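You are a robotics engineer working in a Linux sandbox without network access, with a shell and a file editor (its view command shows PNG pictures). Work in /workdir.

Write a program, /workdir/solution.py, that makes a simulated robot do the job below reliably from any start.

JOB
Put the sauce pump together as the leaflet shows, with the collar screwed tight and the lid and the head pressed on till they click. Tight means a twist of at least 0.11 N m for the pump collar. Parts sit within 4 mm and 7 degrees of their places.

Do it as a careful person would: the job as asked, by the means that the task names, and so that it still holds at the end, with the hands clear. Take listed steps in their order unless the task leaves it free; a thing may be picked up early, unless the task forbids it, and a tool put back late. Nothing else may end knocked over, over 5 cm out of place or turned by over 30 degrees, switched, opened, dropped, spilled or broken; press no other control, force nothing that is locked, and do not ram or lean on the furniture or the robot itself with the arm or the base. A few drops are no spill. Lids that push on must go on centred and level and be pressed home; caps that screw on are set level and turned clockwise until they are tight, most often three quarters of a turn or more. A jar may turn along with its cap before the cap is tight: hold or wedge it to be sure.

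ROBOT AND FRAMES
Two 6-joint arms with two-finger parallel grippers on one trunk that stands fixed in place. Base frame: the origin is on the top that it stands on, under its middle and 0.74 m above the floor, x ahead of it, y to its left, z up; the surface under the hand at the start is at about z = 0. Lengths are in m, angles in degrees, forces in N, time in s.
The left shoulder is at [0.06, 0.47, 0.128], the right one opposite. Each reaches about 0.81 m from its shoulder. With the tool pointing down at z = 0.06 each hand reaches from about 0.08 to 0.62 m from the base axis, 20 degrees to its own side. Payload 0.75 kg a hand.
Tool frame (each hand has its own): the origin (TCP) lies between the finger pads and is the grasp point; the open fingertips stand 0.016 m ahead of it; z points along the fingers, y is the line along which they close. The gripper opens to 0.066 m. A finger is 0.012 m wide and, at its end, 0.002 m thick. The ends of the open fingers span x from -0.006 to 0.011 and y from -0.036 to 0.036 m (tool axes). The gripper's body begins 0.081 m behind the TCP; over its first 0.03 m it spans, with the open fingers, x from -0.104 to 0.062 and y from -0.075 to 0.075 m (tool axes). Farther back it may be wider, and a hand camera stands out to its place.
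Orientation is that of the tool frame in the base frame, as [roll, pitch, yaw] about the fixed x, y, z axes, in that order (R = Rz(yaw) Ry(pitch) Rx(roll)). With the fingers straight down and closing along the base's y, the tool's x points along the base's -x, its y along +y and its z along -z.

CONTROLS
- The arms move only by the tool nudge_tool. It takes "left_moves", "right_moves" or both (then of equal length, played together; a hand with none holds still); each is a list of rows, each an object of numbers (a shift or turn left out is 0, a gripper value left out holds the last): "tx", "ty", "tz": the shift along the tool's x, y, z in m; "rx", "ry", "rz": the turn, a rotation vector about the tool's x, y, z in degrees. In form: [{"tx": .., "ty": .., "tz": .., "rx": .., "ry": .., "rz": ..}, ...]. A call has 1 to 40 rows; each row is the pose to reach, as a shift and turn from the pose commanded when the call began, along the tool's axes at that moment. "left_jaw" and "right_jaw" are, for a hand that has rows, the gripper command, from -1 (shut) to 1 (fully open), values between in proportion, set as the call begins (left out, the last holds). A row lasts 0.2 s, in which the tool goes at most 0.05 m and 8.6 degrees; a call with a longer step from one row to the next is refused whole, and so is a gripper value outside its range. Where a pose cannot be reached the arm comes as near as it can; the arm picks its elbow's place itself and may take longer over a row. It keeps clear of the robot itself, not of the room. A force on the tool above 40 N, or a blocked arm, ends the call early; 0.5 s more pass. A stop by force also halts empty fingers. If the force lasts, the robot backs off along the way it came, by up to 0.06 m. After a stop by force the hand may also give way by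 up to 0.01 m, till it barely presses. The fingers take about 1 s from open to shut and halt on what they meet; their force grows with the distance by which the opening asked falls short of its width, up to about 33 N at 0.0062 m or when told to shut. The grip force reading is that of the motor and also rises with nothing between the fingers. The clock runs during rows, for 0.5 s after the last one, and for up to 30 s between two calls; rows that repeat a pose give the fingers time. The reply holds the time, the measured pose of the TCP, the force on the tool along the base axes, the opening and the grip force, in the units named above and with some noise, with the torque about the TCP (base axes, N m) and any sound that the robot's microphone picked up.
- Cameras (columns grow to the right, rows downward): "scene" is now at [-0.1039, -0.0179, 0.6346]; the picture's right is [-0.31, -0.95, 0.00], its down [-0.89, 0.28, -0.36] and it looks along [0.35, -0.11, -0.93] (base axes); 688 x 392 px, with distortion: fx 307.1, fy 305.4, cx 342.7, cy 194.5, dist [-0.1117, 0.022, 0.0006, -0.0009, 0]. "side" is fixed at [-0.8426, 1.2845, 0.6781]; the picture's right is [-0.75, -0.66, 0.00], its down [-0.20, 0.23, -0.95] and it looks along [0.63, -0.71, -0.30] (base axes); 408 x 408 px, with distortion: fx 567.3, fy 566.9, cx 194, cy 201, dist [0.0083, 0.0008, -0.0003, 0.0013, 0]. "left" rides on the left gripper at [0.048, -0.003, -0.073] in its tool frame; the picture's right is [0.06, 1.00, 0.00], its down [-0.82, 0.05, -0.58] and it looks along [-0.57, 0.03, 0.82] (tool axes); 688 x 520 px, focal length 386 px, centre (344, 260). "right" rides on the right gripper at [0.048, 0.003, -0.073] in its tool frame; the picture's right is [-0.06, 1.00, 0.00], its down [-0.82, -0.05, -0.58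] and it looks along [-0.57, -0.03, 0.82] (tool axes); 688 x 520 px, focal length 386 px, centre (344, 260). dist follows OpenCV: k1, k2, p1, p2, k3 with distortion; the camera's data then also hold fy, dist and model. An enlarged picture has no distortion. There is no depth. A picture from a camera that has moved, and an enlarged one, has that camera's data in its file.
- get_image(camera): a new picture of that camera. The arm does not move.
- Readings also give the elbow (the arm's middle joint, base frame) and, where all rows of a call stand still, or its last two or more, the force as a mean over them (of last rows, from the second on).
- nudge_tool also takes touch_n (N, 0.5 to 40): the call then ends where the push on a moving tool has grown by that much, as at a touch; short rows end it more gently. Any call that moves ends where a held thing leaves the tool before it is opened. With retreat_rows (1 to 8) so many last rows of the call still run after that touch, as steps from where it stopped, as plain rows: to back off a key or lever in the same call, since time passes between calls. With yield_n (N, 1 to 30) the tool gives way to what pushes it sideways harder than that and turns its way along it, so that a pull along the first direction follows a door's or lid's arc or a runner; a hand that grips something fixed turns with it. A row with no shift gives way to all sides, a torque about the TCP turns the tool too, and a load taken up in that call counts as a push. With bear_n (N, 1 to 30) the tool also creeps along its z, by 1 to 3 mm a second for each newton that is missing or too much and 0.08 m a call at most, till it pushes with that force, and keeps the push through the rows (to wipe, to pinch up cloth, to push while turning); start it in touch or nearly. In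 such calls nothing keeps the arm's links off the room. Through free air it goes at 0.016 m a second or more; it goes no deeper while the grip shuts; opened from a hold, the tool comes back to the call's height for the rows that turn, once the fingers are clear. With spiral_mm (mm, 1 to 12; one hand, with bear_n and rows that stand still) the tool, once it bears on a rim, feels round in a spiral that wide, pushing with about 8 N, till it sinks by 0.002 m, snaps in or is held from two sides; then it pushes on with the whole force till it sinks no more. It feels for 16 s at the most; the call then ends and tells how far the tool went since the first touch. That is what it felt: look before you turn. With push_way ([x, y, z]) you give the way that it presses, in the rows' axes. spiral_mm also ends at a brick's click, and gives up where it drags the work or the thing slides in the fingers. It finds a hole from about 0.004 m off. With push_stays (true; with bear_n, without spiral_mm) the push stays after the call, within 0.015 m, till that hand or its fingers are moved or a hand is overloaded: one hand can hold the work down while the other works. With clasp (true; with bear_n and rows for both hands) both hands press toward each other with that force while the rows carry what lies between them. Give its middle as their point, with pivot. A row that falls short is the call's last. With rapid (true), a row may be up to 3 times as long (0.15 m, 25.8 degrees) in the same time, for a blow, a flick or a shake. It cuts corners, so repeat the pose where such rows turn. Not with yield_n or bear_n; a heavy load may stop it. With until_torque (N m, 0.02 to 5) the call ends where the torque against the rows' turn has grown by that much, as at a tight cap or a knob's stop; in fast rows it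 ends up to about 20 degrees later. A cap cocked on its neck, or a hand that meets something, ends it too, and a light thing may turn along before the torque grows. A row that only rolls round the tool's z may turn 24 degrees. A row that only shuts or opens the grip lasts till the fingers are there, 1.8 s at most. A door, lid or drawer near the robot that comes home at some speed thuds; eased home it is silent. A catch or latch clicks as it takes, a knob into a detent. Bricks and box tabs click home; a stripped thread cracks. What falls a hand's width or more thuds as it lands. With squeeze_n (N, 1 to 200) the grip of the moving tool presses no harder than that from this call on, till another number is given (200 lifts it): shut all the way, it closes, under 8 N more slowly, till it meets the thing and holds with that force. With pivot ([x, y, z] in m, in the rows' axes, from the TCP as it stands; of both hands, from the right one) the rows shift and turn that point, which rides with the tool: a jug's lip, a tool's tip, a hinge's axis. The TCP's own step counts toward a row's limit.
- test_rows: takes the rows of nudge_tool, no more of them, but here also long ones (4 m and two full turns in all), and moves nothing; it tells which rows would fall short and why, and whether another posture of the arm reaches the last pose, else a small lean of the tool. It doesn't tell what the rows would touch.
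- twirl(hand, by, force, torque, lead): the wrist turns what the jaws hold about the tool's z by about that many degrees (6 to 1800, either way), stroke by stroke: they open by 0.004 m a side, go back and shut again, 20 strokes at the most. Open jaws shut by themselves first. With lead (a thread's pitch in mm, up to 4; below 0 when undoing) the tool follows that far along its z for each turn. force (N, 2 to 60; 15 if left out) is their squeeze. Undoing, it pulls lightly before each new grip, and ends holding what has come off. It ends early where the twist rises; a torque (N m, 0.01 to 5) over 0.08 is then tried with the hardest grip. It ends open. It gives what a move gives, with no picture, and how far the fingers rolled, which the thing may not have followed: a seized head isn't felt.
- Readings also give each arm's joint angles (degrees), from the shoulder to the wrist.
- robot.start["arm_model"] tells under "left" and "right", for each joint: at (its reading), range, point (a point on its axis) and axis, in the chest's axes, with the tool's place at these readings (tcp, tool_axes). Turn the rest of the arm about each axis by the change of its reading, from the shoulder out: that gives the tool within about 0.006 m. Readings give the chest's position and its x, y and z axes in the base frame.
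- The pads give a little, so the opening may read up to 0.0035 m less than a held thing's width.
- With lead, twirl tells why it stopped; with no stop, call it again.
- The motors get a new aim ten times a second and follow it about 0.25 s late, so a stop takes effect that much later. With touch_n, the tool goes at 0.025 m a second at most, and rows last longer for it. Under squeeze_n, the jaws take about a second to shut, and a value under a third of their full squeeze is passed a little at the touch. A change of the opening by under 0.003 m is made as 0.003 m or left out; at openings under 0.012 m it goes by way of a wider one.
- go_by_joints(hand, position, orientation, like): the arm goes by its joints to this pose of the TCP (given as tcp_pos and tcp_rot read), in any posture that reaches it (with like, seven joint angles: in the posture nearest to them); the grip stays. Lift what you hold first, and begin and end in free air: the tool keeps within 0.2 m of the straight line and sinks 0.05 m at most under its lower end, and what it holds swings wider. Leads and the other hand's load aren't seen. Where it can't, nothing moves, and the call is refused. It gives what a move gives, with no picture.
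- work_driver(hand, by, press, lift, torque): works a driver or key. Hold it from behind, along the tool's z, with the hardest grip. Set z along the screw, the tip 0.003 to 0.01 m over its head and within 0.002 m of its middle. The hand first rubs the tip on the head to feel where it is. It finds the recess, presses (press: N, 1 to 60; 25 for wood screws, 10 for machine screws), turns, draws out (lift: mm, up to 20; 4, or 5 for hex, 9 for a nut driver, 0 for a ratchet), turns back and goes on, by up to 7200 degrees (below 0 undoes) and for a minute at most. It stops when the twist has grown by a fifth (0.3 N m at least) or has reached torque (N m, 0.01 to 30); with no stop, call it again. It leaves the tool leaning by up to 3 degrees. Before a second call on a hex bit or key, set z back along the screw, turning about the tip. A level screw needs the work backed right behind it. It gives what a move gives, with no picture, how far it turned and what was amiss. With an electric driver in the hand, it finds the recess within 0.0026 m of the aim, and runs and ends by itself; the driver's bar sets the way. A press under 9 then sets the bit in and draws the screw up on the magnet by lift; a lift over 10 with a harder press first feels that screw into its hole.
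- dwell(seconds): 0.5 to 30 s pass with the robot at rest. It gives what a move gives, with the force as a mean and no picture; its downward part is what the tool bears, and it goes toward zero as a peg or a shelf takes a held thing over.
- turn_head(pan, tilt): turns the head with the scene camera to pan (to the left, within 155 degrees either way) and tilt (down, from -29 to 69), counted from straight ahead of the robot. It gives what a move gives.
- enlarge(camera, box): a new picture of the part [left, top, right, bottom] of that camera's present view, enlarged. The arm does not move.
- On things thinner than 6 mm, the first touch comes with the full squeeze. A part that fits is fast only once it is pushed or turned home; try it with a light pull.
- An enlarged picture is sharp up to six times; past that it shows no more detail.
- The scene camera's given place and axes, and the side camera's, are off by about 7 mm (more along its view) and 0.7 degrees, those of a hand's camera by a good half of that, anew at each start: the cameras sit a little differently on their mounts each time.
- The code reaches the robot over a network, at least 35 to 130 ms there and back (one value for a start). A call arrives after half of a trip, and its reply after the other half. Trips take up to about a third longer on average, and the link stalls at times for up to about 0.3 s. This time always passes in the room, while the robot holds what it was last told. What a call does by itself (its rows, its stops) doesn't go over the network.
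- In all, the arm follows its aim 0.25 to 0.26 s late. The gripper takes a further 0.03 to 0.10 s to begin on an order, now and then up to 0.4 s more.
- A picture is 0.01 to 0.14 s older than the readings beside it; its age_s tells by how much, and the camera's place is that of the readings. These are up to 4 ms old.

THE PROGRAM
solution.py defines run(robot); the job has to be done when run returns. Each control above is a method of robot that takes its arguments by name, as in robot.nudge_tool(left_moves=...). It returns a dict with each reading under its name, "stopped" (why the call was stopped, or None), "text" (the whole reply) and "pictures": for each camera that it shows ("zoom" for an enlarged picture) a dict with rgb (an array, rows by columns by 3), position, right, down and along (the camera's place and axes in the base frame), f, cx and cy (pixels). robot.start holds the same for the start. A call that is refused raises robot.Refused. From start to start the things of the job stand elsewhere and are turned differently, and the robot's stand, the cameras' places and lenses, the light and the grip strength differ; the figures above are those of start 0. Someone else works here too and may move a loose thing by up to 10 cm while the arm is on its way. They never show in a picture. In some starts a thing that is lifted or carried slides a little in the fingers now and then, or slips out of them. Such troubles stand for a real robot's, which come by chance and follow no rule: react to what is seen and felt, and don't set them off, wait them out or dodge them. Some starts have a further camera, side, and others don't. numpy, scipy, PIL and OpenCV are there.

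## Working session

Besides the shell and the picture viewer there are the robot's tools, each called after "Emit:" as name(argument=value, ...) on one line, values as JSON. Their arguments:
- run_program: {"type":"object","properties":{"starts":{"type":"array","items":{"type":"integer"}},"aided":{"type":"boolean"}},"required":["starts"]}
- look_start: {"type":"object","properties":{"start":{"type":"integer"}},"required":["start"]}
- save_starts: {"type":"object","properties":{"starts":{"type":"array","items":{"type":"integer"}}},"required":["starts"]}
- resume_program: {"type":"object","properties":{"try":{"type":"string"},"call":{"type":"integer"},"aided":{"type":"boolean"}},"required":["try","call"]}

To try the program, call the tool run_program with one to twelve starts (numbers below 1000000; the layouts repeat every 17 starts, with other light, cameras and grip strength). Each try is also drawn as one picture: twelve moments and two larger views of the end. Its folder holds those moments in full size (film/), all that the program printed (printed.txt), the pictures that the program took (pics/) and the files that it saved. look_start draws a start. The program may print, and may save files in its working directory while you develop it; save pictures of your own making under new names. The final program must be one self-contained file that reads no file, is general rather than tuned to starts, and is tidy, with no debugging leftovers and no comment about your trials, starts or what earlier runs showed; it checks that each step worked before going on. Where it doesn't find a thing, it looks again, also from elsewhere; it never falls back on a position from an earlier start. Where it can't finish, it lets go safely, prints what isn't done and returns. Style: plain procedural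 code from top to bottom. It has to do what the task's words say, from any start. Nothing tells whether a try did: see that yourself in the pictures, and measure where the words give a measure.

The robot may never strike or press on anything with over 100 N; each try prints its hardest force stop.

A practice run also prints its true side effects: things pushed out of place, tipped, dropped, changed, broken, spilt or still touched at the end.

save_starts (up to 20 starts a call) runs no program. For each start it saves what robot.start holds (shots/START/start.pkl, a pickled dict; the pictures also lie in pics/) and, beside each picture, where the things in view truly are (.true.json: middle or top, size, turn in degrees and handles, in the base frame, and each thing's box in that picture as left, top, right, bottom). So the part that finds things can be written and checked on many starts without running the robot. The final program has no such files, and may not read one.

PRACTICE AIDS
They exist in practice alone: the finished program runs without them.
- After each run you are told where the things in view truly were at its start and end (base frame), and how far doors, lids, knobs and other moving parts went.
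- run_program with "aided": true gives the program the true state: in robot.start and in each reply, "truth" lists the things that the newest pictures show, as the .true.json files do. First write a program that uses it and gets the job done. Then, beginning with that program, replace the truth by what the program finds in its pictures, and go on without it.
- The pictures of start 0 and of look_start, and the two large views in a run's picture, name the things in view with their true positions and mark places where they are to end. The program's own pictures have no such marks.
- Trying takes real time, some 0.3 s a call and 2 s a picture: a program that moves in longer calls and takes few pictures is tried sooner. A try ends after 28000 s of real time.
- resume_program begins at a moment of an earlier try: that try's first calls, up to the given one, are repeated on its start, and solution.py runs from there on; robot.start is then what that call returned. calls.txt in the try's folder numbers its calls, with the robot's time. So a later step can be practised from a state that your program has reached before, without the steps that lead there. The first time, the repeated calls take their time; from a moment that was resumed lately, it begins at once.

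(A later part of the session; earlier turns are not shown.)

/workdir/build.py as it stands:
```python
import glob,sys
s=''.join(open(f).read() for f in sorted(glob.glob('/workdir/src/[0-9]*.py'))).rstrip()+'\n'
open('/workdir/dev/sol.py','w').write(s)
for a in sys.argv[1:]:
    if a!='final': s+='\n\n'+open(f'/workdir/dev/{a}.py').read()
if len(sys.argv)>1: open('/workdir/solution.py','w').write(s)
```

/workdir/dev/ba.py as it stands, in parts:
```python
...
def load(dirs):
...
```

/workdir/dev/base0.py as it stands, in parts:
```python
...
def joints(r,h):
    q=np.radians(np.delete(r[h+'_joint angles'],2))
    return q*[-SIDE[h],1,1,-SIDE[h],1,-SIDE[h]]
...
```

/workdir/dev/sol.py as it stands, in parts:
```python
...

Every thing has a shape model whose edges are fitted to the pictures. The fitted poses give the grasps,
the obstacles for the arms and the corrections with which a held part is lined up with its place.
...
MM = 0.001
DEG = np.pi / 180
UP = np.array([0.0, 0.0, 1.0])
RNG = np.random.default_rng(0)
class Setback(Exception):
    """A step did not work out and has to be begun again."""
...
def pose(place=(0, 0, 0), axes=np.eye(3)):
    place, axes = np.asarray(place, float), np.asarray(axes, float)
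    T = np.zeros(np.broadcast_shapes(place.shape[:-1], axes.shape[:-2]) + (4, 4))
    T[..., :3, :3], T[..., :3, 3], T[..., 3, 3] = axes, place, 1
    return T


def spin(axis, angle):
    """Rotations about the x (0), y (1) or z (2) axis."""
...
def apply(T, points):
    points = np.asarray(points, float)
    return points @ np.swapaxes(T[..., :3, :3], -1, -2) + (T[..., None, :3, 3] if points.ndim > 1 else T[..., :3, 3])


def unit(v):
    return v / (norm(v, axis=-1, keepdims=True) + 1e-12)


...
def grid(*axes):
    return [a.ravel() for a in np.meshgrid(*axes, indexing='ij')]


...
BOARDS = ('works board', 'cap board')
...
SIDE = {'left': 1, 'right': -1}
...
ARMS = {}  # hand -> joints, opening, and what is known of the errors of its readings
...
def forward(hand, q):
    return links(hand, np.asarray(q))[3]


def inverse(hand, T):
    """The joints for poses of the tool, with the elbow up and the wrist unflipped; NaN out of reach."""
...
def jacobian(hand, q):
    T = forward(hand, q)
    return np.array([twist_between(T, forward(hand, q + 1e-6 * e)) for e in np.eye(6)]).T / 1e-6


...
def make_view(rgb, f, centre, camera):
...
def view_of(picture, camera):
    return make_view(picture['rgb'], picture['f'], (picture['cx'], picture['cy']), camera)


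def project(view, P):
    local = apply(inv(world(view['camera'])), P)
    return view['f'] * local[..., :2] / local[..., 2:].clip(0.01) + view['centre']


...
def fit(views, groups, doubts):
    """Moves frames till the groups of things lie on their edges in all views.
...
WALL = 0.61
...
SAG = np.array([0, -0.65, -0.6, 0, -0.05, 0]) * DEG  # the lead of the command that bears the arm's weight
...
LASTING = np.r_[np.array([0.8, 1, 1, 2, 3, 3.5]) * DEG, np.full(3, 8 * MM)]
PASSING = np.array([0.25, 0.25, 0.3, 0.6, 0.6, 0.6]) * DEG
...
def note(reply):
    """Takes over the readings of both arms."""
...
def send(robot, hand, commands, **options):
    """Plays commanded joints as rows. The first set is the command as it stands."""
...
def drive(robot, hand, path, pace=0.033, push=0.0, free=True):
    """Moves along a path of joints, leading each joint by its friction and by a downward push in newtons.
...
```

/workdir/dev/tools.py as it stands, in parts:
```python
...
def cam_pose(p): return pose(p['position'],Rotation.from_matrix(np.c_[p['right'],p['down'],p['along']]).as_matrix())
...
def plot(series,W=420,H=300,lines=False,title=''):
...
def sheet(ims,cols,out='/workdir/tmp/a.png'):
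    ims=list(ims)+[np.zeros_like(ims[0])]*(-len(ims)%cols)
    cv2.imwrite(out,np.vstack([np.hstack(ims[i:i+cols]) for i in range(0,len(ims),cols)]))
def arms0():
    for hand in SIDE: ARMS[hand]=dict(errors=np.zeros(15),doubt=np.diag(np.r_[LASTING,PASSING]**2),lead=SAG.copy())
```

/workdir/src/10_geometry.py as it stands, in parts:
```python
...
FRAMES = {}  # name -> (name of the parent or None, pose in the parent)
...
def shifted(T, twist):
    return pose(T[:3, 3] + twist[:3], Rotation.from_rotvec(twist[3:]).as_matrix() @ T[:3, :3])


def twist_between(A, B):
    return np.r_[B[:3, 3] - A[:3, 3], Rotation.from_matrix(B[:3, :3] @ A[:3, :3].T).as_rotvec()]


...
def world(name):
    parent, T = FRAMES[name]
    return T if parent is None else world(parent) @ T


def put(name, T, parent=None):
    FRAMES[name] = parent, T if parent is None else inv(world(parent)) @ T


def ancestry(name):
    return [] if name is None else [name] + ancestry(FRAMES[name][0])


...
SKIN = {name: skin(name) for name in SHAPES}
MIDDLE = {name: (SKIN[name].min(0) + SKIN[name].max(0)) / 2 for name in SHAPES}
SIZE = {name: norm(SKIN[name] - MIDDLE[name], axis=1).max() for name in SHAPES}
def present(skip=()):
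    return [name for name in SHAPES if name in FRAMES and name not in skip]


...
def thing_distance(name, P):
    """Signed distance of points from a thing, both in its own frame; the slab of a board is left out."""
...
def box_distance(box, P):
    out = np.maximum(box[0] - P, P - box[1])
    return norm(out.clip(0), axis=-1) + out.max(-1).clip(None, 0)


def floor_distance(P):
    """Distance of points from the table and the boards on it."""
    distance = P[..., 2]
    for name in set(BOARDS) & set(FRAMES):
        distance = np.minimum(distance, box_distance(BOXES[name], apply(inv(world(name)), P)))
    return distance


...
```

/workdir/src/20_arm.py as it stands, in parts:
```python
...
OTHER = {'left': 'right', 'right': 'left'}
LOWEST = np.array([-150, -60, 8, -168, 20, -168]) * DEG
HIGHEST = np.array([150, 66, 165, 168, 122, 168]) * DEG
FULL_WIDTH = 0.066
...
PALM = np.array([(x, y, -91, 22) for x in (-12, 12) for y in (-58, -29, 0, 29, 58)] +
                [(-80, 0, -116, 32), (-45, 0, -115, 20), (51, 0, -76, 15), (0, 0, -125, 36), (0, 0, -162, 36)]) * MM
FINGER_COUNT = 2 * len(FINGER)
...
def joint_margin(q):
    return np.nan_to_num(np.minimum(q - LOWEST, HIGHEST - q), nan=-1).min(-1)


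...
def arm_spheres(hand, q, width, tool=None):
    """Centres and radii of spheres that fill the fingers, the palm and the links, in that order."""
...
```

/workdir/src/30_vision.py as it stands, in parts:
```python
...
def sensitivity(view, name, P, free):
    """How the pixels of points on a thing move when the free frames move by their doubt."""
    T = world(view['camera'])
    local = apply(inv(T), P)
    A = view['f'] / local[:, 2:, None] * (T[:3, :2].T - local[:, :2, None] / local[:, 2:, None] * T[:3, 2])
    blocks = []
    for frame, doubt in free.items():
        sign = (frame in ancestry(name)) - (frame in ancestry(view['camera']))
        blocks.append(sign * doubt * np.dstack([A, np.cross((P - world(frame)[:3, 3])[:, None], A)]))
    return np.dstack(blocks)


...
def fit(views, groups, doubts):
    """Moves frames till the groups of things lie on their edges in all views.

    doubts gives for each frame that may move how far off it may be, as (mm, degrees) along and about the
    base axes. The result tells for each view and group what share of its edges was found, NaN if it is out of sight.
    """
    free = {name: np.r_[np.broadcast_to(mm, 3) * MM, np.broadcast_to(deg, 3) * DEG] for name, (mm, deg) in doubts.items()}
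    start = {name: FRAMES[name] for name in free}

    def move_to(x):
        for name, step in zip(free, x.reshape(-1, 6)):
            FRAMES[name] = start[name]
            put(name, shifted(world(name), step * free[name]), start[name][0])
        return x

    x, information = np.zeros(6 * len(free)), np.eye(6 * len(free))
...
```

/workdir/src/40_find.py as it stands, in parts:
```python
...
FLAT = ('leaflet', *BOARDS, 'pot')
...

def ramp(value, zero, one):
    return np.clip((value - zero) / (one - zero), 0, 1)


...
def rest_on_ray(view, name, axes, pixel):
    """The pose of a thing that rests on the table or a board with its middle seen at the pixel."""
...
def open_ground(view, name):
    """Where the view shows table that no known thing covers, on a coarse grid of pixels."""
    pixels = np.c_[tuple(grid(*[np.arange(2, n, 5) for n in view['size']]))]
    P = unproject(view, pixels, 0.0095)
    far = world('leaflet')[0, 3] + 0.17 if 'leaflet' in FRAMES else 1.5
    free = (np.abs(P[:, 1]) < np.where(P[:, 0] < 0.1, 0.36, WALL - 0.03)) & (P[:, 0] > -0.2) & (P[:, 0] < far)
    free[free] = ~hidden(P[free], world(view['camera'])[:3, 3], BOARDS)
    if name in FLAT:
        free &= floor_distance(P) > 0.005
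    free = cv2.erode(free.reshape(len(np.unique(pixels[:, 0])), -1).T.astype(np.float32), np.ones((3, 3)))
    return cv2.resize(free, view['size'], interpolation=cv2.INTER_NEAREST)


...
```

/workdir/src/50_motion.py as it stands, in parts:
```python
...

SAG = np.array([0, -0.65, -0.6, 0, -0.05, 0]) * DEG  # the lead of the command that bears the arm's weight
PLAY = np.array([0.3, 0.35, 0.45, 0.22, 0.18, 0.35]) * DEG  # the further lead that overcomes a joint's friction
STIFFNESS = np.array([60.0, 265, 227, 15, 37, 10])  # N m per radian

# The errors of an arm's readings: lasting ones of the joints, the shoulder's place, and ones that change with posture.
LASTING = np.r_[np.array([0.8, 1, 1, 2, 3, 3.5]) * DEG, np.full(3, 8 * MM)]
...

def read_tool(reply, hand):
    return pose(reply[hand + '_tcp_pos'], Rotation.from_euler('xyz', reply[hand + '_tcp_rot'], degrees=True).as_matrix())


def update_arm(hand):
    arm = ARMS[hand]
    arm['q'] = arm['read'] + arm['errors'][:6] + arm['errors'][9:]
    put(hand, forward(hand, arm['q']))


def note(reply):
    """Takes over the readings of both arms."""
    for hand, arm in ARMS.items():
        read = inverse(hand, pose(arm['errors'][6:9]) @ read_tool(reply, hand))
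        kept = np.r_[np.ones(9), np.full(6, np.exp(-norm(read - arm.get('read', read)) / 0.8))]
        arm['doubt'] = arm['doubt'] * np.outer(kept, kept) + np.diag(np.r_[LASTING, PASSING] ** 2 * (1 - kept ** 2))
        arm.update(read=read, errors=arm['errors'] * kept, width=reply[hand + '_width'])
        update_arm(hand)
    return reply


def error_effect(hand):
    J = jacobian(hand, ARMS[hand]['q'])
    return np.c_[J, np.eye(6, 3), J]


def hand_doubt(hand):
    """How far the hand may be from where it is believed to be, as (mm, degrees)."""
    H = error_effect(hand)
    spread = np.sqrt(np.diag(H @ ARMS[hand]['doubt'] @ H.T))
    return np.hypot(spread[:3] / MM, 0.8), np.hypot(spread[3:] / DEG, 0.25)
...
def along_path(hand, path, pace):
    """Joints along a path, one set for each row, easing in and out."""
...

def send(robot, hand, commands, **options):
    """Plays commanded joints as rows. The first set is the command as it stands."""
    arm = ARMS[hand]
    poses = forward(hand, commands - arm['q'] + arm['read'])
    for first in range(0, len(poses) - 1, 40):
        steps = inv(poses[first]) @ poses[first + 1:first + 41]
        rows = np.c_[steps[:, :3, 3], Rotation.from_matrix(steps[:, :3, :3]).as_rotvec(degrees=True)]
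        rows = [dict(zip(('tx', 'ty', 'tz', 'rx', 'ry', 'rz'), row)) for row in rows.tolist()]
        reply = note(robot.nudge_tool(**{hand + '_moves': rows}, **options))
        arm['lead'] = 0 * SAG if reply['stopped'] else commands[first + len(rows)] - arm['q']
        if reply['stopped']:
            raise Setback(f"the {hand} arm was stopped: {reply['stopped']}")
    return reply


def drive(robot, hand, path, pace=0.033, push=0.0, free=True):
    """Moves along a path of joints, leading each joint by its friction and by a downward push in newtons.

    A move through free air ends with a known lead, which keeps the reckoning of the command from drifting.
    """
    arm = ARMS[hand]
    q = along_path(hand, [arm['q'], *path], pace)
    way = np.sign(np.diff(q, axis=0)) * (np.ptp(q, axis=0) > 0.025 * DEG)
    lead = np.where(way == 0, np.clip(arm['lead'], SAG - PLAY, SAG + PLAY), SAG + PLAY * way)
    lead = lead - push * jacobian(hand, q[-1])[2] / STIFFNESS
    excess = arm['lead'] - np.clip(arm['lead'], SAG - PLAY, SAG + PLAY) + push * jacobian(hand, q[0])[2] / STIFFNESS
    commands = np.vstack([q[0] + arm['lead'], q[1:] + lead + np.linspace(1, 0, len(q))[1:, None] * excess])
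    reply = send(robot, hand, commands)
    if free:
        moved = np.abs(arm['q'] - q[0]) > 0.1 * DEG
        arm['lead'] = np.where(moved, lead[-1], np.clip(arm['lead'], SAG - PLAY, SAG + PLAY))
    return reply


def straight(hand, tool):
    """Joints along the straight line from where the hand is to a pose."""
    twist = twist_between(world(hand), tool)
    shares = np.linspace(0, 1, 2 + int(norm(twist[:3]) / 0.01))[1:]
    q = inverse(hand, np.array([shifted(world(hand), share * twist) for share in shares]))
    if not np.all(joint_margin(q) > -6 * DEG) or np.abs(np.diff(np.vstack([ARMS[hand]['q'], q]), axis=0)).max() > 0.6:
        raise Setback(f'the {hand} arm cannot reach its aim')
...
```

Emit:
run_program(starts=[1,5], aided=true)

```text
start 1: the program ran to its end; ended at 35 s after 77 calls; force stops 0; side effects: none; picture: runs/012_start1/film.png
truly, at the start (base frame, m): sauce pot middle [0.205, -0.033, 0.059], turned 126.0 degrees; pump barrel middle [0.33, -0.182, 0.073], turned 55.0 degrees; valve ball middle [0.238, -0.274, 0.015], turned 43.0 degrees; pump spring middle [0.273, -0.284, 0.046], turned -174.0 degrees; pump plunger middle [0.196, -0.282, 0.058], turned -81.0 degrees; pot lid middle [0.316, 0.193, 0.028], turned 73.0 degrees; pump collar middle [0.133, 0.21, 0.026], turned 162.0 degrees; pump head middle [0.147, 0.126, 0.024], turned -111.0 degrees; sauce pump leaflet middle [0.504, 0.02, 0.133], turned -91.0 degrees; sauce pump cap board middle [0.255, 0.17, 0.009], turned -90.0 degrees; sauce pump works board middle [0.239, -0.235, 0.017], turned -81.0 degrees
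truly, at the end (base frame, m): sauce pot middle [0.205, -0.033, 0.059], turned 126.0 degrees; pump barrel middle [0.33, -0.182, 0.073], turned 55.0 degrees; valve ball middle [0.238, -0.274, 0.015], turned 43.0 degrees; pump spring middle [0.273, -0.284, 0.046], turned -174.0 degrees; pump plunger middle [0.196, -0.282, 0.058], turned -81.0 degrees; pot lid middle [0.316, 0.193, 0.028], turned 73.0 degrees; pump collar middle [0.133, 0.21, 0.026], turned 162.0 degrees; pump head middle [0.147, 0.126, 0.024], turned -111.0 degrees; sauce pump leaflet middle [0.504, 0.02, 0.133], turned -91.0 degrees; sauce pump cap board middle [0.255, 0.17, 0.009], turned -90.0 degrees; sauce pump works board middle [0.239, -0.235, 0.017], turned -81.0 degrees

start 5: the program ran to its end; ended at 59 s after 75 calls; force stops 0; side effects: none; picture: runs/012_start5/film.png
truly, at the start (base frame, m): sauce pot middle [0.236, -0.03, 0.059], turned 33.0 degrees; pump barrel middle [0.374, -0.257, 0.073], turned -113.0 degrees; valve ball middle [0.23, -0.23, 0.015], turned -23.0 degrees; pump spring middle [0.2, -0.177, 0.046], turned 49.0 degrees; pump plunger middle [0.24, -0.27, 0.058], turned -90.0 degrees; pot lid middle [0.378, 0.196, 0.028], turned -175.0 degrees; pump collar middle [0.206, 0.21, 0.026], turned -117.0 degrees; pump head middle [0.235, 0.128, 0.024], turned -90.0 degrees; sauce pump cap board middle [0.305, 0.17, 0.009], turned -90.0 degrees; sauce pump works board middle [0.29, -0.23, 0.017], turned -90.0 degrees; sauce pump leaflet middle [0.547, -0.163, 0.133], turned -83.0 degrees
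truly, at the end (base frame, m): sauce pot middle [0.236, -0.03, 0.059], turned 33.0 degrees; pump barrel middle [0.374, -0.257, 0.073], turned -113.0 degrees; valve ball middle [0.23, -0.23, 0.015], turned -23.0 degrees; pump spring middle [0.2, -0.177, 0.046], turned 49.0 degrees; pump plunger middle [0.24, -0.27, 0.058], turned -90.0 degrees; pot lid middle [0.378, 0.196, 0.028], turned -175.0 degrees; pump collar middle [0.206, 0.21, 0.026], turned -117.0 degrees; pump head middle [0.235, 0.128, 0.024], turned -90.0 degrees; sauce pump cap board middle [0.305, 0.17, 0.009], turned -90.0 degrees; sauce pump works board middle [0.29, -0.23, 0.017], turned -90.0 degrees; sauce pump leaflet middle [0.547, -0.163, 0.133], turned -83.0 degrees
```

```bash
cd /workdir && cat > dev/t8.py <<'EOF'
from tools import *
import pickle
arms0(); ims=[]
for s in (1,5):
    L=pickle.load(open(f'runs/012_start{s}/log.pkl','rb')); F=sorted(glob.glob(f'runs/012_start{s}/pics/*right.png'))[-len(L):]
    I=[cv2.imread(f,0) for f in F]; p0=L[0][5]; K=np.array([[p0['f'],0,p0['cx']],[0,p0['f'],p0['cy']],[0,0,1]])
    m=np.zeros_like(I[0]); m[10:330,10:-10]=1
    pts=cv2.goodFeaturesToTrack(I[0],300,0.01,8,mask=m)
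    tr=[]; ok=np.ones(len(pts),bool)
    for im in I:
        p,st,_=cv2.calcOpticalFlowPyrLK(I[0],im,pts,None,winSize=(21,21),maxLevel=3); tr.append(p[:,0]); ok&=st[:,0]>0
    tr=np.array(tr)[:,ok]; T0=cam_pose(p0); ray=np.c_[(tr[0]-K[:2,2])/K[0,0],np.ones(ok.sum())]
    from scipy.optimize import least_squares
    d0=(-T0[2,3]/(ray@T0[:3,:3].T)[:,2]).clip(0.15,0.6)
    rel=[inv(cam_pose(e[5]))@T0 for e in L]
    def pr(Rl,P): X=apply(Rl,P); return X[...,:2]/X[...,2:]*K[0,0]+K[:2,2]
    d=np.array([least_squares(lambda x:np.r_[(np.array([pr(R,ray[i]*x[0]) for R in rel])-tr[:,i]).ravel(),(x[0]-d0[i])*20],[d0[i]]).x[0] for i in range(len(ray))])
    res=np.array([tr[k]-pr(rel[k],ray*d[:,None]) for k in range(len(L))]); good=np.sqrt((res**2).sum(2)).mean(0)<np.percentile(np.sqrt((res**2).sum(2)).mean(0),70)
    meas=np.median((tr-tr[0])[:,good],axis=1); pred=np.array([np.median((pr(rel[k],ray*d[:,None])-tr[0])[good],axis=0) for k in range(len(L))])
    n=np.arange(len(L))
    for a in (0,1): ims.append(plot([(n,meas[:,a]),(n,pred[:,a])],lines=True,title='flow %d true(b) read(r)'%a))
    ja=np.array([np.delete(e[4]['right_joint angles'],2) for e in L]); q=np.degrees([e[3] for e in L]); print((ja-q).std(0))
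    ims.append(plot([(n,q[:,j]-q[0,j]) for j in range(6)],lines=True))
sheet(ims,3)
EOF
python3 dev/t8.py
```

```text
[0.04 0.03 0.04 0.06 0.05 0.07]
[0.03 0.04 0.04 0.05 0.05 0.05]/workdir/dev/t8.py:16: RuntimeWarning: invalid value encountered in divide
  def pr(Rl,P): X=apply(Rl,P); return X[...,:2]/X[...,2:]*K[0,0]+K[:2,2]
```

View /workdir/tmp/a.png

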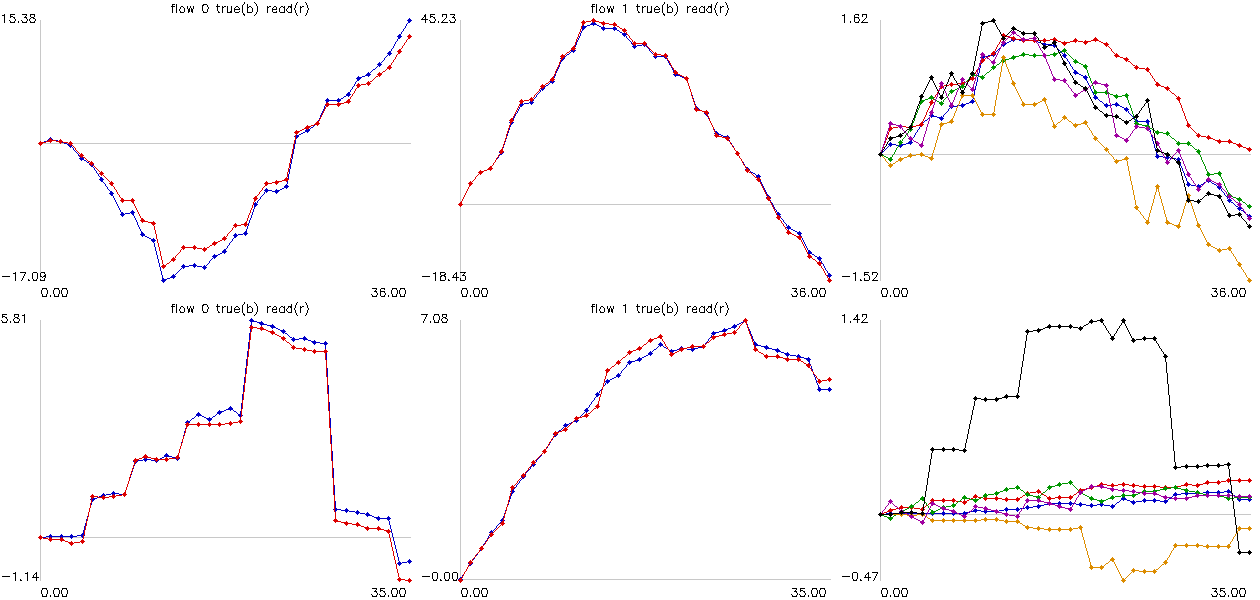

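```bash
cd /workdir && cat > dev/t8.py <<'EOF'
from tools import *
import pickle
arms0()
B=pickle.load(open(f'runs/011_start5/log.pkl','rb')); ims=[]
c0=inverse('right',pose((0.22,-0.08,0.25),spin(2,65*DEG)@spin(1,150*DEG))); J=jacobian('right',c0); print(np.degrees(c0))
c=np.degrees([e[2] for e in B]); q=np.degrees([e[3] for e in B]); n=np.arange(len(c))
e=q-c; e-=e.mean(0)
ims=[plot([(n,q[:,j]-q[:,j].mean()),(n,c[:,j])],lines=True,title='q%d'%(j+1)) for j in range(6)]
E=np.radians(e)@J.T
ims+=[plot([(n,E[:,a]*1000) for a in range(3)],lines=True,title='pos err mm'),plot([(n,np.degrees(E[:,a])) for a in range(3,6)],lines=True,title='rot err')]
sheet(ims,3)
EOF
python3 dev/t8.py
```

```text
[68.53 -7.21 99.12 -2.08 58.16  4.15]
```

View /workdir/tmp/a.png

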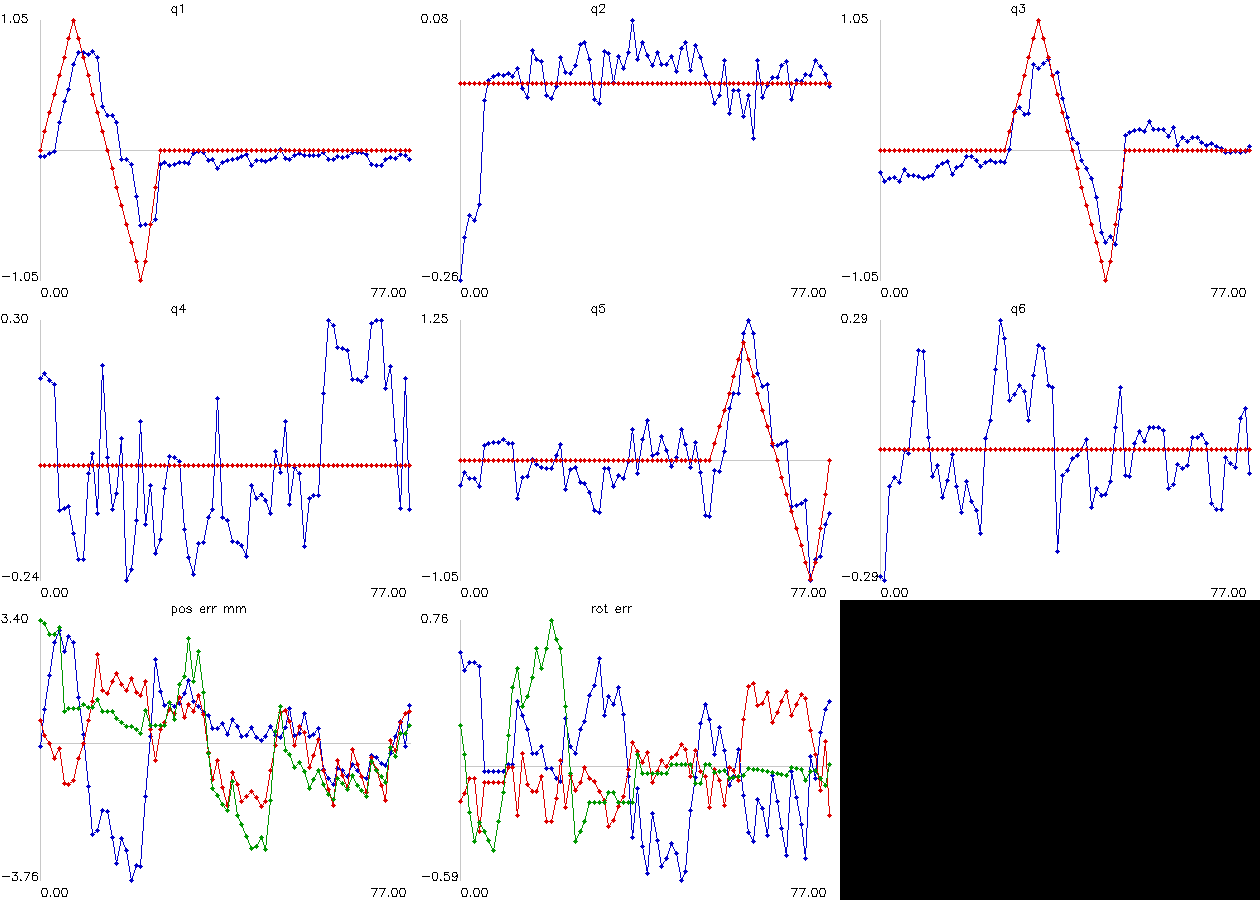

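```bash
cd /workdir && cat > dev/x2.py <<'EOF'
import pickle
def run(robot):
    for hand in SIDE:
        ARMS[hand]=dict(errors=np.zeros(15),doubt=np.diag(np.r_[LASTING,PASSING]**2),lead=SAG.copy())
    note(robot.start); LOG=[]
    h='right'
    base=pose((0.22,-0.08,0.25),spin(2,65*DEG)@spin(1,150*DEG))
    drive(robot,h,[inverse(h,base)])
    def gbj(T): return note(robot.go_by_joints(hand=h,position=T[:3,3].tolist(),orientation=Rotation.from_matrix(T[:3,:3]).as_euler('xyz',degrees=True).tolist(),like=like))
    like=robot.dwell(seconds=0.5)[h+'_joint angles']
    gbj(base); c0=inverse(h,base); C=[c0.copy()]; E=np.eye(6)
    def go(tag,cs):
        cs=c0+np.array(cs)*DEG*np.ones(6)
        r=send(robot,h,np.vstack([C[0],cs])); C[0]=cs[-1]
        LOG.append((tag,r['clock'],cs[-1]-c0,ARMS[h]['q']-c0,r))
    go('init',[[a*(-1)**i] for i,a in enumerate(np.linspace(0.9,0,19))])
    for tag in 'ABCDEFGHI':
        for k in range(14):
            t=RNG.normal(size=6)*[0,0,0,0.4,0.4,0.4]*(tag>'C')
            if tag in 'AD': go(tag,[t+2*E[5],t])
            if tag in 'BG': go(tag,[t+6*E[5],t])
            if tag=='C': go(tag,[t+E[4],t])
            if tag=='E': go(tag,[t])
            if tag=='H': go(tag,[t]*6)
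            if tag=='I': go(tag,[t+2*E[5],t,t,t,t])
            if tag=='F':
                c=c0+t*DEG; r=gbj(forward(h,c)); C[0]=c; LOG.append((tag,r['clock'],c-c0,ARMS[h]['q']-c0,r))
    pickle.dump(LOG,open('log.pkl','wb'))
EOF
python3 build.py x2
cat > dev/t8.py <<'EOF'
from tools import *
import pickle
arms0()
B=pickle.load(open(sys.argv[1]+'/log.pkl','rb'))
c0=inverse('right',pose((0.22,-0.08,0.25),spin(2,65*DEG)@spin(1,150*DEG))); J=jacobian('right',c0)
for tag in dict.fromkeys(e[0] for e in B[1:]):
    c,q=[np.degrees([e[k] for e in B if e[0]==tag]) for k in (2,3)]; e=(c-q)[1:]
    print(tag,'dt %.1f'%np.diff([e[1] for e in B if e[0]==tag]).mean(),'mean',e.mean(0),'std',e.std(0),'tip',(np.radians(e)@J[:3].T*1000).std(0))
EOF
```

```text
(no output)
```

Emit:
run_program(starts=[1])

```text
start 1: the program ran to its end; ended at 145 s after 130 calls; force stops 0; side effects: none; picture: runs/013_start1/film.png
truly, at the start (base frame, m): sauce pot middle [0.205, -0.033, 0.059], turned 126.0 degrees; pump barrel middle [0.33, -0.182, 0.073], turned 55.0 degrees; valve ball middle [0.238, -0.274, 0.015], turned 43.0 degrees; pump spring middle [0.273, -0.284, 0.046], turned -174.0 degrees; pump plunger middle [0.196, -0.282, 0.058], turned -81.0 degrees; pot lid middle [0.316, 0.193, 0.028], turned 73.0 degrees; pump collar middle [0.133, 0.21, 0.026], turned 162.0 degrees; pump head middle [0.147, 0.126, 0.024], turned -111.0 degrees; sauce pump leaflet middle [0.504, 0.02, 0.133], turned -91.0 degrees; sauce pump cap board middle [0.255, 0.17, 0.009], turned -90.0 degrees; sauce pump works board middle [0.239, -0.235, 0.017], turned -81.0 degrees
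truly, at the end (base frame, m): sauce pot middle [0.205, -0.033, 0.059], turned 126.0 degrees; pump barrel middle [0.33, -0.182, 0.073], turned 55.0 degrees; valve ball middle [0.238, -0.274, 0.015], turned 43.0 degrees; pump spring middle [0.273, -0.284, 0.046], turned -174.0 degrees; pump plunger middle [0.196, -0.282, 0.058], turned -81.0 degrees; pot lid middle [0.316, 0.193, 0.028], turned 73.0 degrees; pump collar middle [0.133, 0.21, 0.026], turned 162.0 degrees; pump head middle [0.147, 0.126, 0.024], turned -111.0 degrees; sauce pump leaflet middle [0.504, 0.02, 0.133], turned -91.0 degrees; sauce pump cap board middle [0.255, 0.17, 0.009], turned -90.0 degrees; sauce pump works board middle [0.239, -0.235, 0.017], turned -81.0 degrees
```

```bash
cd /workdir && python3 dev/t8.py runs/013_start1
```

```text
A dt 1.0 mean [ 0.   -0.58 -0.6  -0.05 -0.09 -0.39] std [0.08 0.02 0.02 0.14 0.13 0.22] tip [0.78 0.43 0.22]
B dt 1.0 mean [ 0.04 -0.6  -0.55 -0.04 -0.27 -0.47] std [0.03 0.01 0.04 0.18 0.14 0.28] tip [0.46 0.38 0.21]
C dt 1.0 mean [ 0.02 -0.61 -0.5   0.07 -0.35 -0.05] std [0.03 0.03 0.05 0.13 0.18 0.06] tip [0.39 0.47 0.35]
D dt 1.0 mean [ 0.02 -0.58 -0.56 -0.08 -0.18 -0.28] std [0.03 0.02 0.04 0.12 0.15 0.15] tip [0.35 0.38 0.24]
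E dt 0.8 mean [ 0.02 -0.59 -0.56  0.07 -0.12  0.03] std [0.02 0.03 0.05 0.2  0.19 0.24] tip [0.53 0.56 0.34]
F dt 0.8 mean [ 0.03 -0.63 -0.52 -0.04 -0.22 -0.03] std [0.03 0.03 0.05 0.15 0.27 0.24] tip [0.58 0.8  0.52]
G dt 1.0 mean [ 0.02 -0.62 -0.55  0.03 -0.13 -0.4 ] std [0.03 0.03 0.06 0.16 0.19 0.18] tip [0.53 0.45 0.24]
H dt 1.7 mean [-0.01 -0.6  -0.53 -0.01 -0.29 -0.05] std [0.02 0.03 0.06 0.23 0.17 0.22] tip [0.75 0.51 0.37]
I dt 1.5 mean [ 0.08 -0.58 -0.58 -0.04 -0.03 -0.22] std [0.06 0.03 0.04 0.14 0.21 0.25] tip [0.51 0.51 0.35]
```

```bash
cd /workdir
python3 - <<'EOF'
s=open('/workdir/src/50_motion.py').read()
s=s.replace("SAG = np.array([0, -0.65, -0.6, 0, -0.05, 0])","SAG = np.array([0, -0.65, -0.55, 0, -0.1, 0])").replace("[0.3, 0.35, 0.45, 0.22, 0.18, 0.35]","[0.25, 0.48, 0.22, 0.04, 0.02, 0.04]")
s=s.replace("# N m per radian\n","# N m per radian\nSCATTER = 0.13 * DEG  # of a joint that is moved\n")
a=s.index("def read_tool"); b=s.index("def error_effect")
s=s[:a]+'''def update_arm(hand):
    arm = ARMS[hand]
    arm['q'] = arm['read'] + arm['errors'][:6] + arm['errors'][9:]
    put(hand, forward(hand, arm['q']))


def note_tool(hand, tool):
    """Takes over a reading of the tool's pose. What is known of the passing errors fades as the arm moves."""
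    arm = ARMS[hand]
    read = inverse(hand, pose(arm['errors'][6:9]) @ tool)
    moved = read - arm.get('read', read)
    kept = np.r_[np.ones(9), np.full(6, np.exp(-norm(moved) / 0.8))]
    arm['doubt'] = arm['doubt'] * np.outer(kept, kept) + np.diag(np.r_[LASTING, PASSING] ** 2 * (1 - kept ** 2))
    arm.update(read=read, errors=arm['errors'] * kept, lead=arm['lead'] - moved)
    update_arm(hand)


def note(reply):
    for hand, arm in ARMS.items():
        axes = Rotation.from_euler('xyz', reply[hand + '_tcp_rot'], degrees=True).as_matrix()
        note_tool(hand, pose(reply[hand + '_tcp_pos'], axes))
        arm['width'] = reply[hand + '_width']
    return reply


'''+s[b:]
a=s.index("def send(")
s=s[:a]+'''def send(robot, hand, commands, **options):
    """Plays commanded joints as rows."""
    arm = ARMS[hand]
    commands = np.vstack([arm['q'] + arm['lead'], commands]) - arm['q'] + arm['read']
    poses = forward(hand, commands)
    for first in range(0, len(poses) - 1, 40):
        steps = inv(poses[first]) @ poses[first + 1:first + 41]
        rows = np.c_[steps[:, :3, 3], Rotation.from_matrix(steps[:, :3, :3]).as_rotvec(degrees=True)]
        rows = [dict(zip(('tx', 'ty', 'tz', 'rx', 'ry', 'rz'), row)) for row in rows.tolist()]
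        reply = note(robot.nudge_tool(**{hand + '_moves': rows}, **options))
        if reply['stopped']:
            arm.update(lead=0 * SAG, push=0 * SAG)
            raise Setback(f"the {hand} arm was stopped: {reply['stopped']}")
        arm['lead'] = commands[first + len(rows)] - arm['read']
    return reply


def drive(robot, hand, path, pace=0.033, push=0.0, free=True):
    """Moves along a path of joints, leading each by its friction and by a downward push in newtons.

    A joint that is not to move is commanded to the middle of its play, where friction holds it. A move through
    free air ends with a known lead, which keeps the reckoning of the command from drifting.
    """
    arm = ARMS[hand]
    q = along_path(hand, [arm['q'], *path], pace)
    way = np.sign(np.diff(q, axis=0).round(7))
    lead = SAG + np.where(way == 0, np.clip(arm['lead'] - arm['push'] - SAG, -0.3 * PLAY, 0.3 * PLAY), PLAY * way)
    bend = np.linspace(arm['push'], -push * jacobian(hand, q[-1])[2] / STIFFNESS, len(q))[1:]
    arm['push'] = bend[-1]
    reply = send(robot, hand, q[1:] + lead + bend)
    if free:
        moved = np.abs(arm['q'] - q[0]) / DEG
        trust = np.r_[moved[:3] > 0.12, np.where(moved[3:] > 3, 1, 0.35)]
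        arm['lead'] += trust * (SAG + PLAY * np.where(way[-1] == 0, np.sign(arm['q'] - q[0]), way[-1]) - arm['lead'])
        arm['lead'][:3] = np.clip(arm['lead'], SAG - PLAY, SAG + PLAY)[:3]
    return reply


def straight(hand, tool):
    """Joints along the straight line from where the hand is to a pose."""
    twist = twist_between(world(hand), tool)
    shares = np.linspace(0, 1, 2 + int(norm(twist[:3]) / 0.01))[1:]
    q = inverse(hand, np.array([shifted(world(hand), share * twist) for share in shares]))
    if not np.all(joint_margin(q) > -6 * DEG) or np.abs(np.diff(np.vstack([ARMS[hand]['q'], q]), axis=0)).max() > 0.6:
        raise Setback(f'the {hand} arm cannot reach its aim')
    return q


def miss(hand, tool, point):
    """The twist from the hand to a pose, taken at a point that rides with the tool."""
    return twist_between(world(hand) @ pose(point), tool @ pose(point))


def nudge(robot, hand, tool, point, weights, free=True):
    """A short move that leaves those big joints at rest whose scatter would do more harm than their help."""
    q, error = ARMS[hand]['q'], weights @ miss(hand, tool, point)
    J = jacobian(hand, q)
    J[:3] += np.cross(J[3:].T, world(hand)[:3, :3] @ point).T
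    options = []
    for big in np.ndindex(2, 2, 2):
        A = weights @ J * np.r_[big, 1, 1, 1]
        step = np.linalg.lstsq(A, error, rcond=None)[0]
        options.append((norm(A @ step - error) ** 2 + (1.5 * SCATTER * norm(A[:, :3])) ** 2, step))
    return drive(robot, hand, [q + min(options, key=lambda option: option[0])[1]], 0.006, free=free)


def tolerances(along, across, lengthwise, turn):
    """Weights for a miss from how much of it is tolerable across and along a direction (mm), and in degrees."""
    weights = np.eye(6) / (turn * DEG)
    weights[:3, :3] = (np.eye(3) - np.outer(along, along)) / (across * MM) + np.outer(along, along) / (lengthwise * MM)
    return weights


def settle(robot, hand, tool, point, weights):
    """Moves straight through free air to a pose and trims till a point that rides with the tool is in place."""
    error = miss(hand, tool, point)
    if norm(error[:3]) > 0.008 or norm(error[3:]) > 2 * DEG:
        drive(robot, hand, straight(hand, tool), 0.012)
    for _ in range(8):
        if norm(weights @ miss(hand, tool, point)) < 1:
            break
        nudge(robot, hand, tool, point, weights)


def set_jaws(robot, hand, width, **options):
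    command = ARMS[hand]['q'] + ARMS[hand]['lead']
    return send(robot, hand, [command] * 2, **{hand + '_jaw': float(min(2 * width / FULL_WIDTH - 1, 1))}, **options)


'''
open('/workdir/src/50_motion.py','w').write(s)
s=open('/workdir/src/20_arm.py').read()
s=s.replace("[-150, -60, 8, -168, 20, -168]","[-150, -60, 22, -168, 20, -168]")
open('/workdir/src/20_arm.py','w').write(s)
s=open('/workdir/src/30_vision.py').read()
s=s.replace("blocks.append(sign * doubt * np.dstack([A, np.cross((P - world(frame)[:3, 3])[:, None], A)]))","blocks.append(sign * np.dstack([A, np.cross((P - world(frame)[:3, 3])[:, None], A)]) @ doubt)")
s=s.replace('''    doubts gives for each frame that may move how far off it may be, as (mm, degrees) along and about the
    base axes. The''','''    doubts gives for each frame that may move how far off it may be, as (mm, degrees) along and about its
    parent's axes. The''')
s=s.replace('''    free = {name: np.r_[np.broadcast_to(mm, 3) * MM, np.broadcast_to(deg, 3) * DEG] for name, (mm, deg) in doubts.items()}
''','''    free = {name: np.kron(np.eye(2), world(FRAMES[name][0])[:3, :3]) * np.r_[np.ones(3) * mm * MM, np.ones(3) * deg * DEG]
            for name, (mm, deg) in sorted(doubts.items(), key=lambda item: len(ancestry(item[0])))}
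''')
s=s.replace("shifted(world(name), step * free[name])","shifted(world(name), free[name] @ step)")
open('/workdir/src/30_vision.py','w').write(s)
s=open('/workdir/src/10_geometry.py').read()
s=s.replace('''    parent, T = FRAMES[name]
    return T if parent is None else world(parent) @ T
''','''    return np.eye(4) if name is None else world(FRAMES[name][0]) @ FRAMES[name][1]
''').replace("FRAMES[name] = parent, T if parent is None else inv(world(parent)) @ T","FRAMES[name] = parent, inv(world(parent)) @ T")
open('/workdir/src/10_geometry.py','w').write(s)
EOF
cat > src/55_paths.py <<'EOF'
# ---------------------------------------------------------------- keeping clear

SPARE = np.r_[np.zeros(FINGER_COUNT), np.full(len(PALM), 4 * MM), np.full(10, 12 * MM)]


def parked(hand):
    return np.array([-25 * SIDE[hand], -22, 100, 0, 100, 0]) * DEG


def family(name):
    """The things that a frame carries, with itself if it is a thing."""
    return [other for other in present() if name in ancestry(other)]


def clearance(hand, q, width, skip=()):
    """For each set of joints, the least gap between the arm, with what it holds, and all else."""
    centres, radii = arm_spheres(hand, q, width)
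    radii = radii + SPARE
    for name in set(family(hand)) - set(skip):
        load = apply(forward(hand, q) @ inv(world(hand)) @ world(name), SKIN[name])
        centres, radii = np.concatenate([centres, load], 1), np.r_[radii, np.zeros(len(SKIN[name]))]
    P, radii = centres.reshape(-1, 3), np.tile(radii, len(q))
    distance = np.min([WALL - np.abs(P[:, 1]), back_wall() - P[:, 0], floor_distance(P) + 0.5 * MM], 0)
    for name in present([*skip, *family(hand)]):
        near = np.nonzero(norm(P - apply(world(name), MIDDLE[name]), axis=1) < SIZE[name] + radii + 0.03)[0]
        distance[near] = np.minimum(distance[near], thing_distance(name, apply(inv(world(name)), P[near])))
    others, sizes = arm_spheres(OTHER[hand], ARMS[OTHER[hand]]['q'], ARMS[OTHER[hand]]['width'])
    near = np.nonzero(box_distance(np.array([others.min(0), others.max(0)]), P) < radii + 0.08)[0]
    distance[near] = np.minimum(distance[near], (cdist(P[near], others) - sizes - SPARE).min(1))
    return (distance - radii).reshape(len(q), -1).min(1).clip(None, 0.03)


def find_path(hand, goal):
    """A path of joints that keeps a margin, which may narrow toward its ends. Edges are checked only when needed."""
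    width, ends = ARMS[hand]['width'], np.array([ARMS[hand]['q'], goal])
    tools, gaps = forward(hand, ends), clearance(hand, ends, width)

    def clear(q):
        away = cdist(forward(hand, q)[:, :3, 3], tools[:, :3, 3])
        return clearance(hand, q, width) >= (gaps - 0.002 + 0.2 * (away - 0.01).clip(0)).min(1).clip(None, 0.02)

    near = np.repeat(tools, 60, 0)
    near[:, :3, 3] += RNG.uniform(0, 0.15, (120, 1)) * UP - RNG.uniform(0, 0.08, (120, 1)) * near[:, :3, 2]
    mixed = RNG.dirichlet(np.full(3, 0.5), 300) @ [*ends, parked(hand)] + RNG.normal(size=(300, 6)) * 15 * DEG
    nodes = np.vstack([inverse(hand, near), mixed])
    nodes = nodes[joint_margin(nodes) > 0]
    nodes = np.vstack([ends, nodes[clear(nodes)]])
    lengths = cdist(*[nodes * [1, 1, 0.8, 0.3, 0.4, 0.2]] * 2) + 0.05
    checked = set()
    for _ in range(400):
        total, before = dijkstra(lengths, indices=1, return_predecessors=True)
        if np.isinf(total[0]):
            break
        route = [0]
        while route[-1] != 1:
            route.append(before[route[-1]])
        for a, b in set(zip(route, route[1:])) - checked:
            if not clear(np.linspace(nodes[a], nodes[b], 3 + int(lengths[a, b] / 0.025))).all():
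                lengths[a, b] = lengths[b, a] = np.inf
                break
            checked.add((a, b))
        else:
            return nodes[route[1:]]
    raise Setback(f'there is no clear way for the {hand} arm')


def travel(robot, hand, goal):
    if np.abs(goal - ARMS[hand]['q']).max() > 2 * DEG:
        drive(robot, hand, find_path(hand, goal))


def strain(hand, tools):
    """How awkward each run of poses (second last axis) is for the arm: infinite if it cannot make it. With the joints."""
    q = inverse(hand, tools)
    margin = joint_margin(q).min(-1)
    able = (margin > 2 * DEG) & (np.ptp(q, axis=-2).max(-1) < 50 * DEG)
    cost = 0.06 / (np.abs(margin) + 0.03) + 0.12 * np.abs(q[..., 0, 3]) + 0.04 * np.abs(q[..., 0, 5])
    return np.where(able, cost, np.inf), q


def crowding(hand, q, widths, skip=()):
    """How tight each run of joints is for the arm: infinite if it touches something."""
    gap = np.zeros(len(q))
    for width in np.unique(widths):
        same = np.broadcast_to(widths == width, len(q))
        gap[same] = clearance(hand, q[same].reshape(-1, 6), width, skip).reshape(same.sum(), -1).min(1)
    return np.where(gap > 1.5 * MM, 2.5 * MM / (np.abs(gap) + 1e-6), np.inf)


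EOF
```

```text
(no output)
```

```bash
cd /workdir && python3 - <<'EOF'
s=open('/workdir/src/40_find.py').read()
s=s.replace('''def ramp(''','''def back_wall():
    return world('leaflet')[0, 3] + 0.19 if 'leaflet' in FRAMES else 0.6


def ramp(''')
s=s.replace('''    far = world('leaflet')[0, 3] + 0.17 if 'leaflet' in FRAMES else 1.5
''','''    far = 1.5 if name == 'leaflet' else back_wall() - 0.02
''')
s=s.replace("world(view['camera'])[:3, 3], BOARDS)","world(view['camera'])[:3, 3], () if name == 'ball' else BOARDS)")
open('/workdir/src/40_find.py','w').write(s)
EOF
cat > src/60_look.py <<'EOF'
# ---------------------------------------------------------------- looking

LENSES = {}  # camera -> its frame, focal length, centre and size
CUBE = np.c_[tuple(grid(*[(-1, 1)] * 3))]
SIGHT = unit(np.array([-0.3, 0, 0.954]))  # in the tool's axes: where a hand's camera sees past the fingers


def camera_pose(picture):
    axes = np.c_[picture['right'], picture['down'], picture['along']]
    return pose(picture['position'], Rotation.from_matrix(axes).as_matrix())


def get_ready(robot):
    """Sets up the frames of the robot, and finds where each hand's camera sits from the fingers that it sees."""
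    put('pole', pose(axes=spin(1, -11 * DEG)))
    for hand in SIDE:
        put(hand + ' base', pose((0.06, 0.47 * SIDE[hand], 0)))
        ARMS[hand] = dict(errors=np.zeros(15), doubt=np.diag(np.r_[LASTING, PASSING] ** 2), lead=SAG, push=0 * SAG)
    note(robot.turn_head(pan=0, tilt=62))
    for camera in ('scene', *SIDE):
        picture = robot.get_image(camera=camera)['pictures'][camera]
        view = view_of(picture, camera + ' camera')
        LENSES[camera] = {key: view[key] for key in ('camera', 'f', 'centre', 'size')}
        put(view['camera'], camera_pose(picture), camera if camera in SIDE else None)
        if camera in SIDE:
            ARMS[camera]['mount'] = FRAMES[view['camera']][1]
            fit([view], [[camera]], {view['camera']: ((3, 2.5, 4), 0.4)})


def enlarge(robot, camera, box):
    picture = robot.enlarge(camera=camera, box=[int(round(side)) for side in box])['pictures']['zoom']
    if camera in SIDE:
        note_tool(camera, camera_pose(picture) @ inv(ARMS[camera]['mount']))
    return picture


def look(robot, camera, place=(0, 0, 0), reach=10.0):
    """A view of what lies within reach of a place, as large as it will go; by default all that the camera sees."""
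    lens = LENSES[camera]
    pixels = project(lens, place + 0.75 * reach * CUBE)
    size = lens['size'] * np.clip((np.ptp(pixels, axis=0) / lens['size']).max(), 0.2, 1)
    corner = np.clip(project(lens, place) - size / 2, 0, lens['size'] - size)
    return view_of(enlarge(robot, camera, np.r_[corner, corner + size]), lens['camera'])


def overview(robot):
    """One sharp view of the whole table, pieced together from enlarged pictures of the scene camera."""
    f, centre, whole = 850, np.array([850, 420]), np.zeros((1020, 1700, 3), np.uint8)
    for left, top in zip(*grid((64, 395, 230), (58, 160, 262))):
        tile = enlarge(robot, 'scene', (left, top, left + 229, top + 130))
        scale = f / tile['f']
        warp = np.c_[scale * np.eye(2), centre - scale * np.array([tile['cx'], tile['cy']]) + (scale - 1) / 2]
        cv2.warpAffine(tile['rgb'], warp, whole.shape[1::-1], whole, borderMode=cv2.BORDER_TRANSPARENT)
    return make_view(whole, f, centre, 'scene camera')


def level_scene(view):
    """Corrects the height and the lean of the scene camera by the things that stand flat on the table."""
    flat = [name for name in FLAT[1:] if name in FRAMES]
    for name in flat:
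        put(name, rest_on_ray(view, name, world(name)[:3, :3], project(view, apply(world(name), MIDDLE[name]))))
    doubts = {name: ((6, 6, 0), (0, 0, 1)) for name in flat}
    fit([view], [[name] for name in flat], {view['camera']: ((0, 0, 10), (0.7, 0.7, 0)), **doubts})


EOF
cat > dev/x3.py <<'EOF'
import pickle,time
def run(robot):
    t=time.time(); get_ready(robot); print('mount',[(inv(ARMS[h]['mount'])@FRAMES[h+' camera'][1])[:3,3].round(4)*1000 for h in SIDE])
    for h in SIDE: drive(robot,h,[parked(h)])
    t1=time.time(); v=overview(robot); print('%.0f %.0f'%(t1-t,time.time()-t1))
    cv2.imwrite('mosaic.png',v['rgb'][:,:,::-1]); pickle.dump((FRAMES,ARMS,LENSES),open('state.pkl','wb'))
EOF
python3 build.py x3
```

```text
(no output)
```

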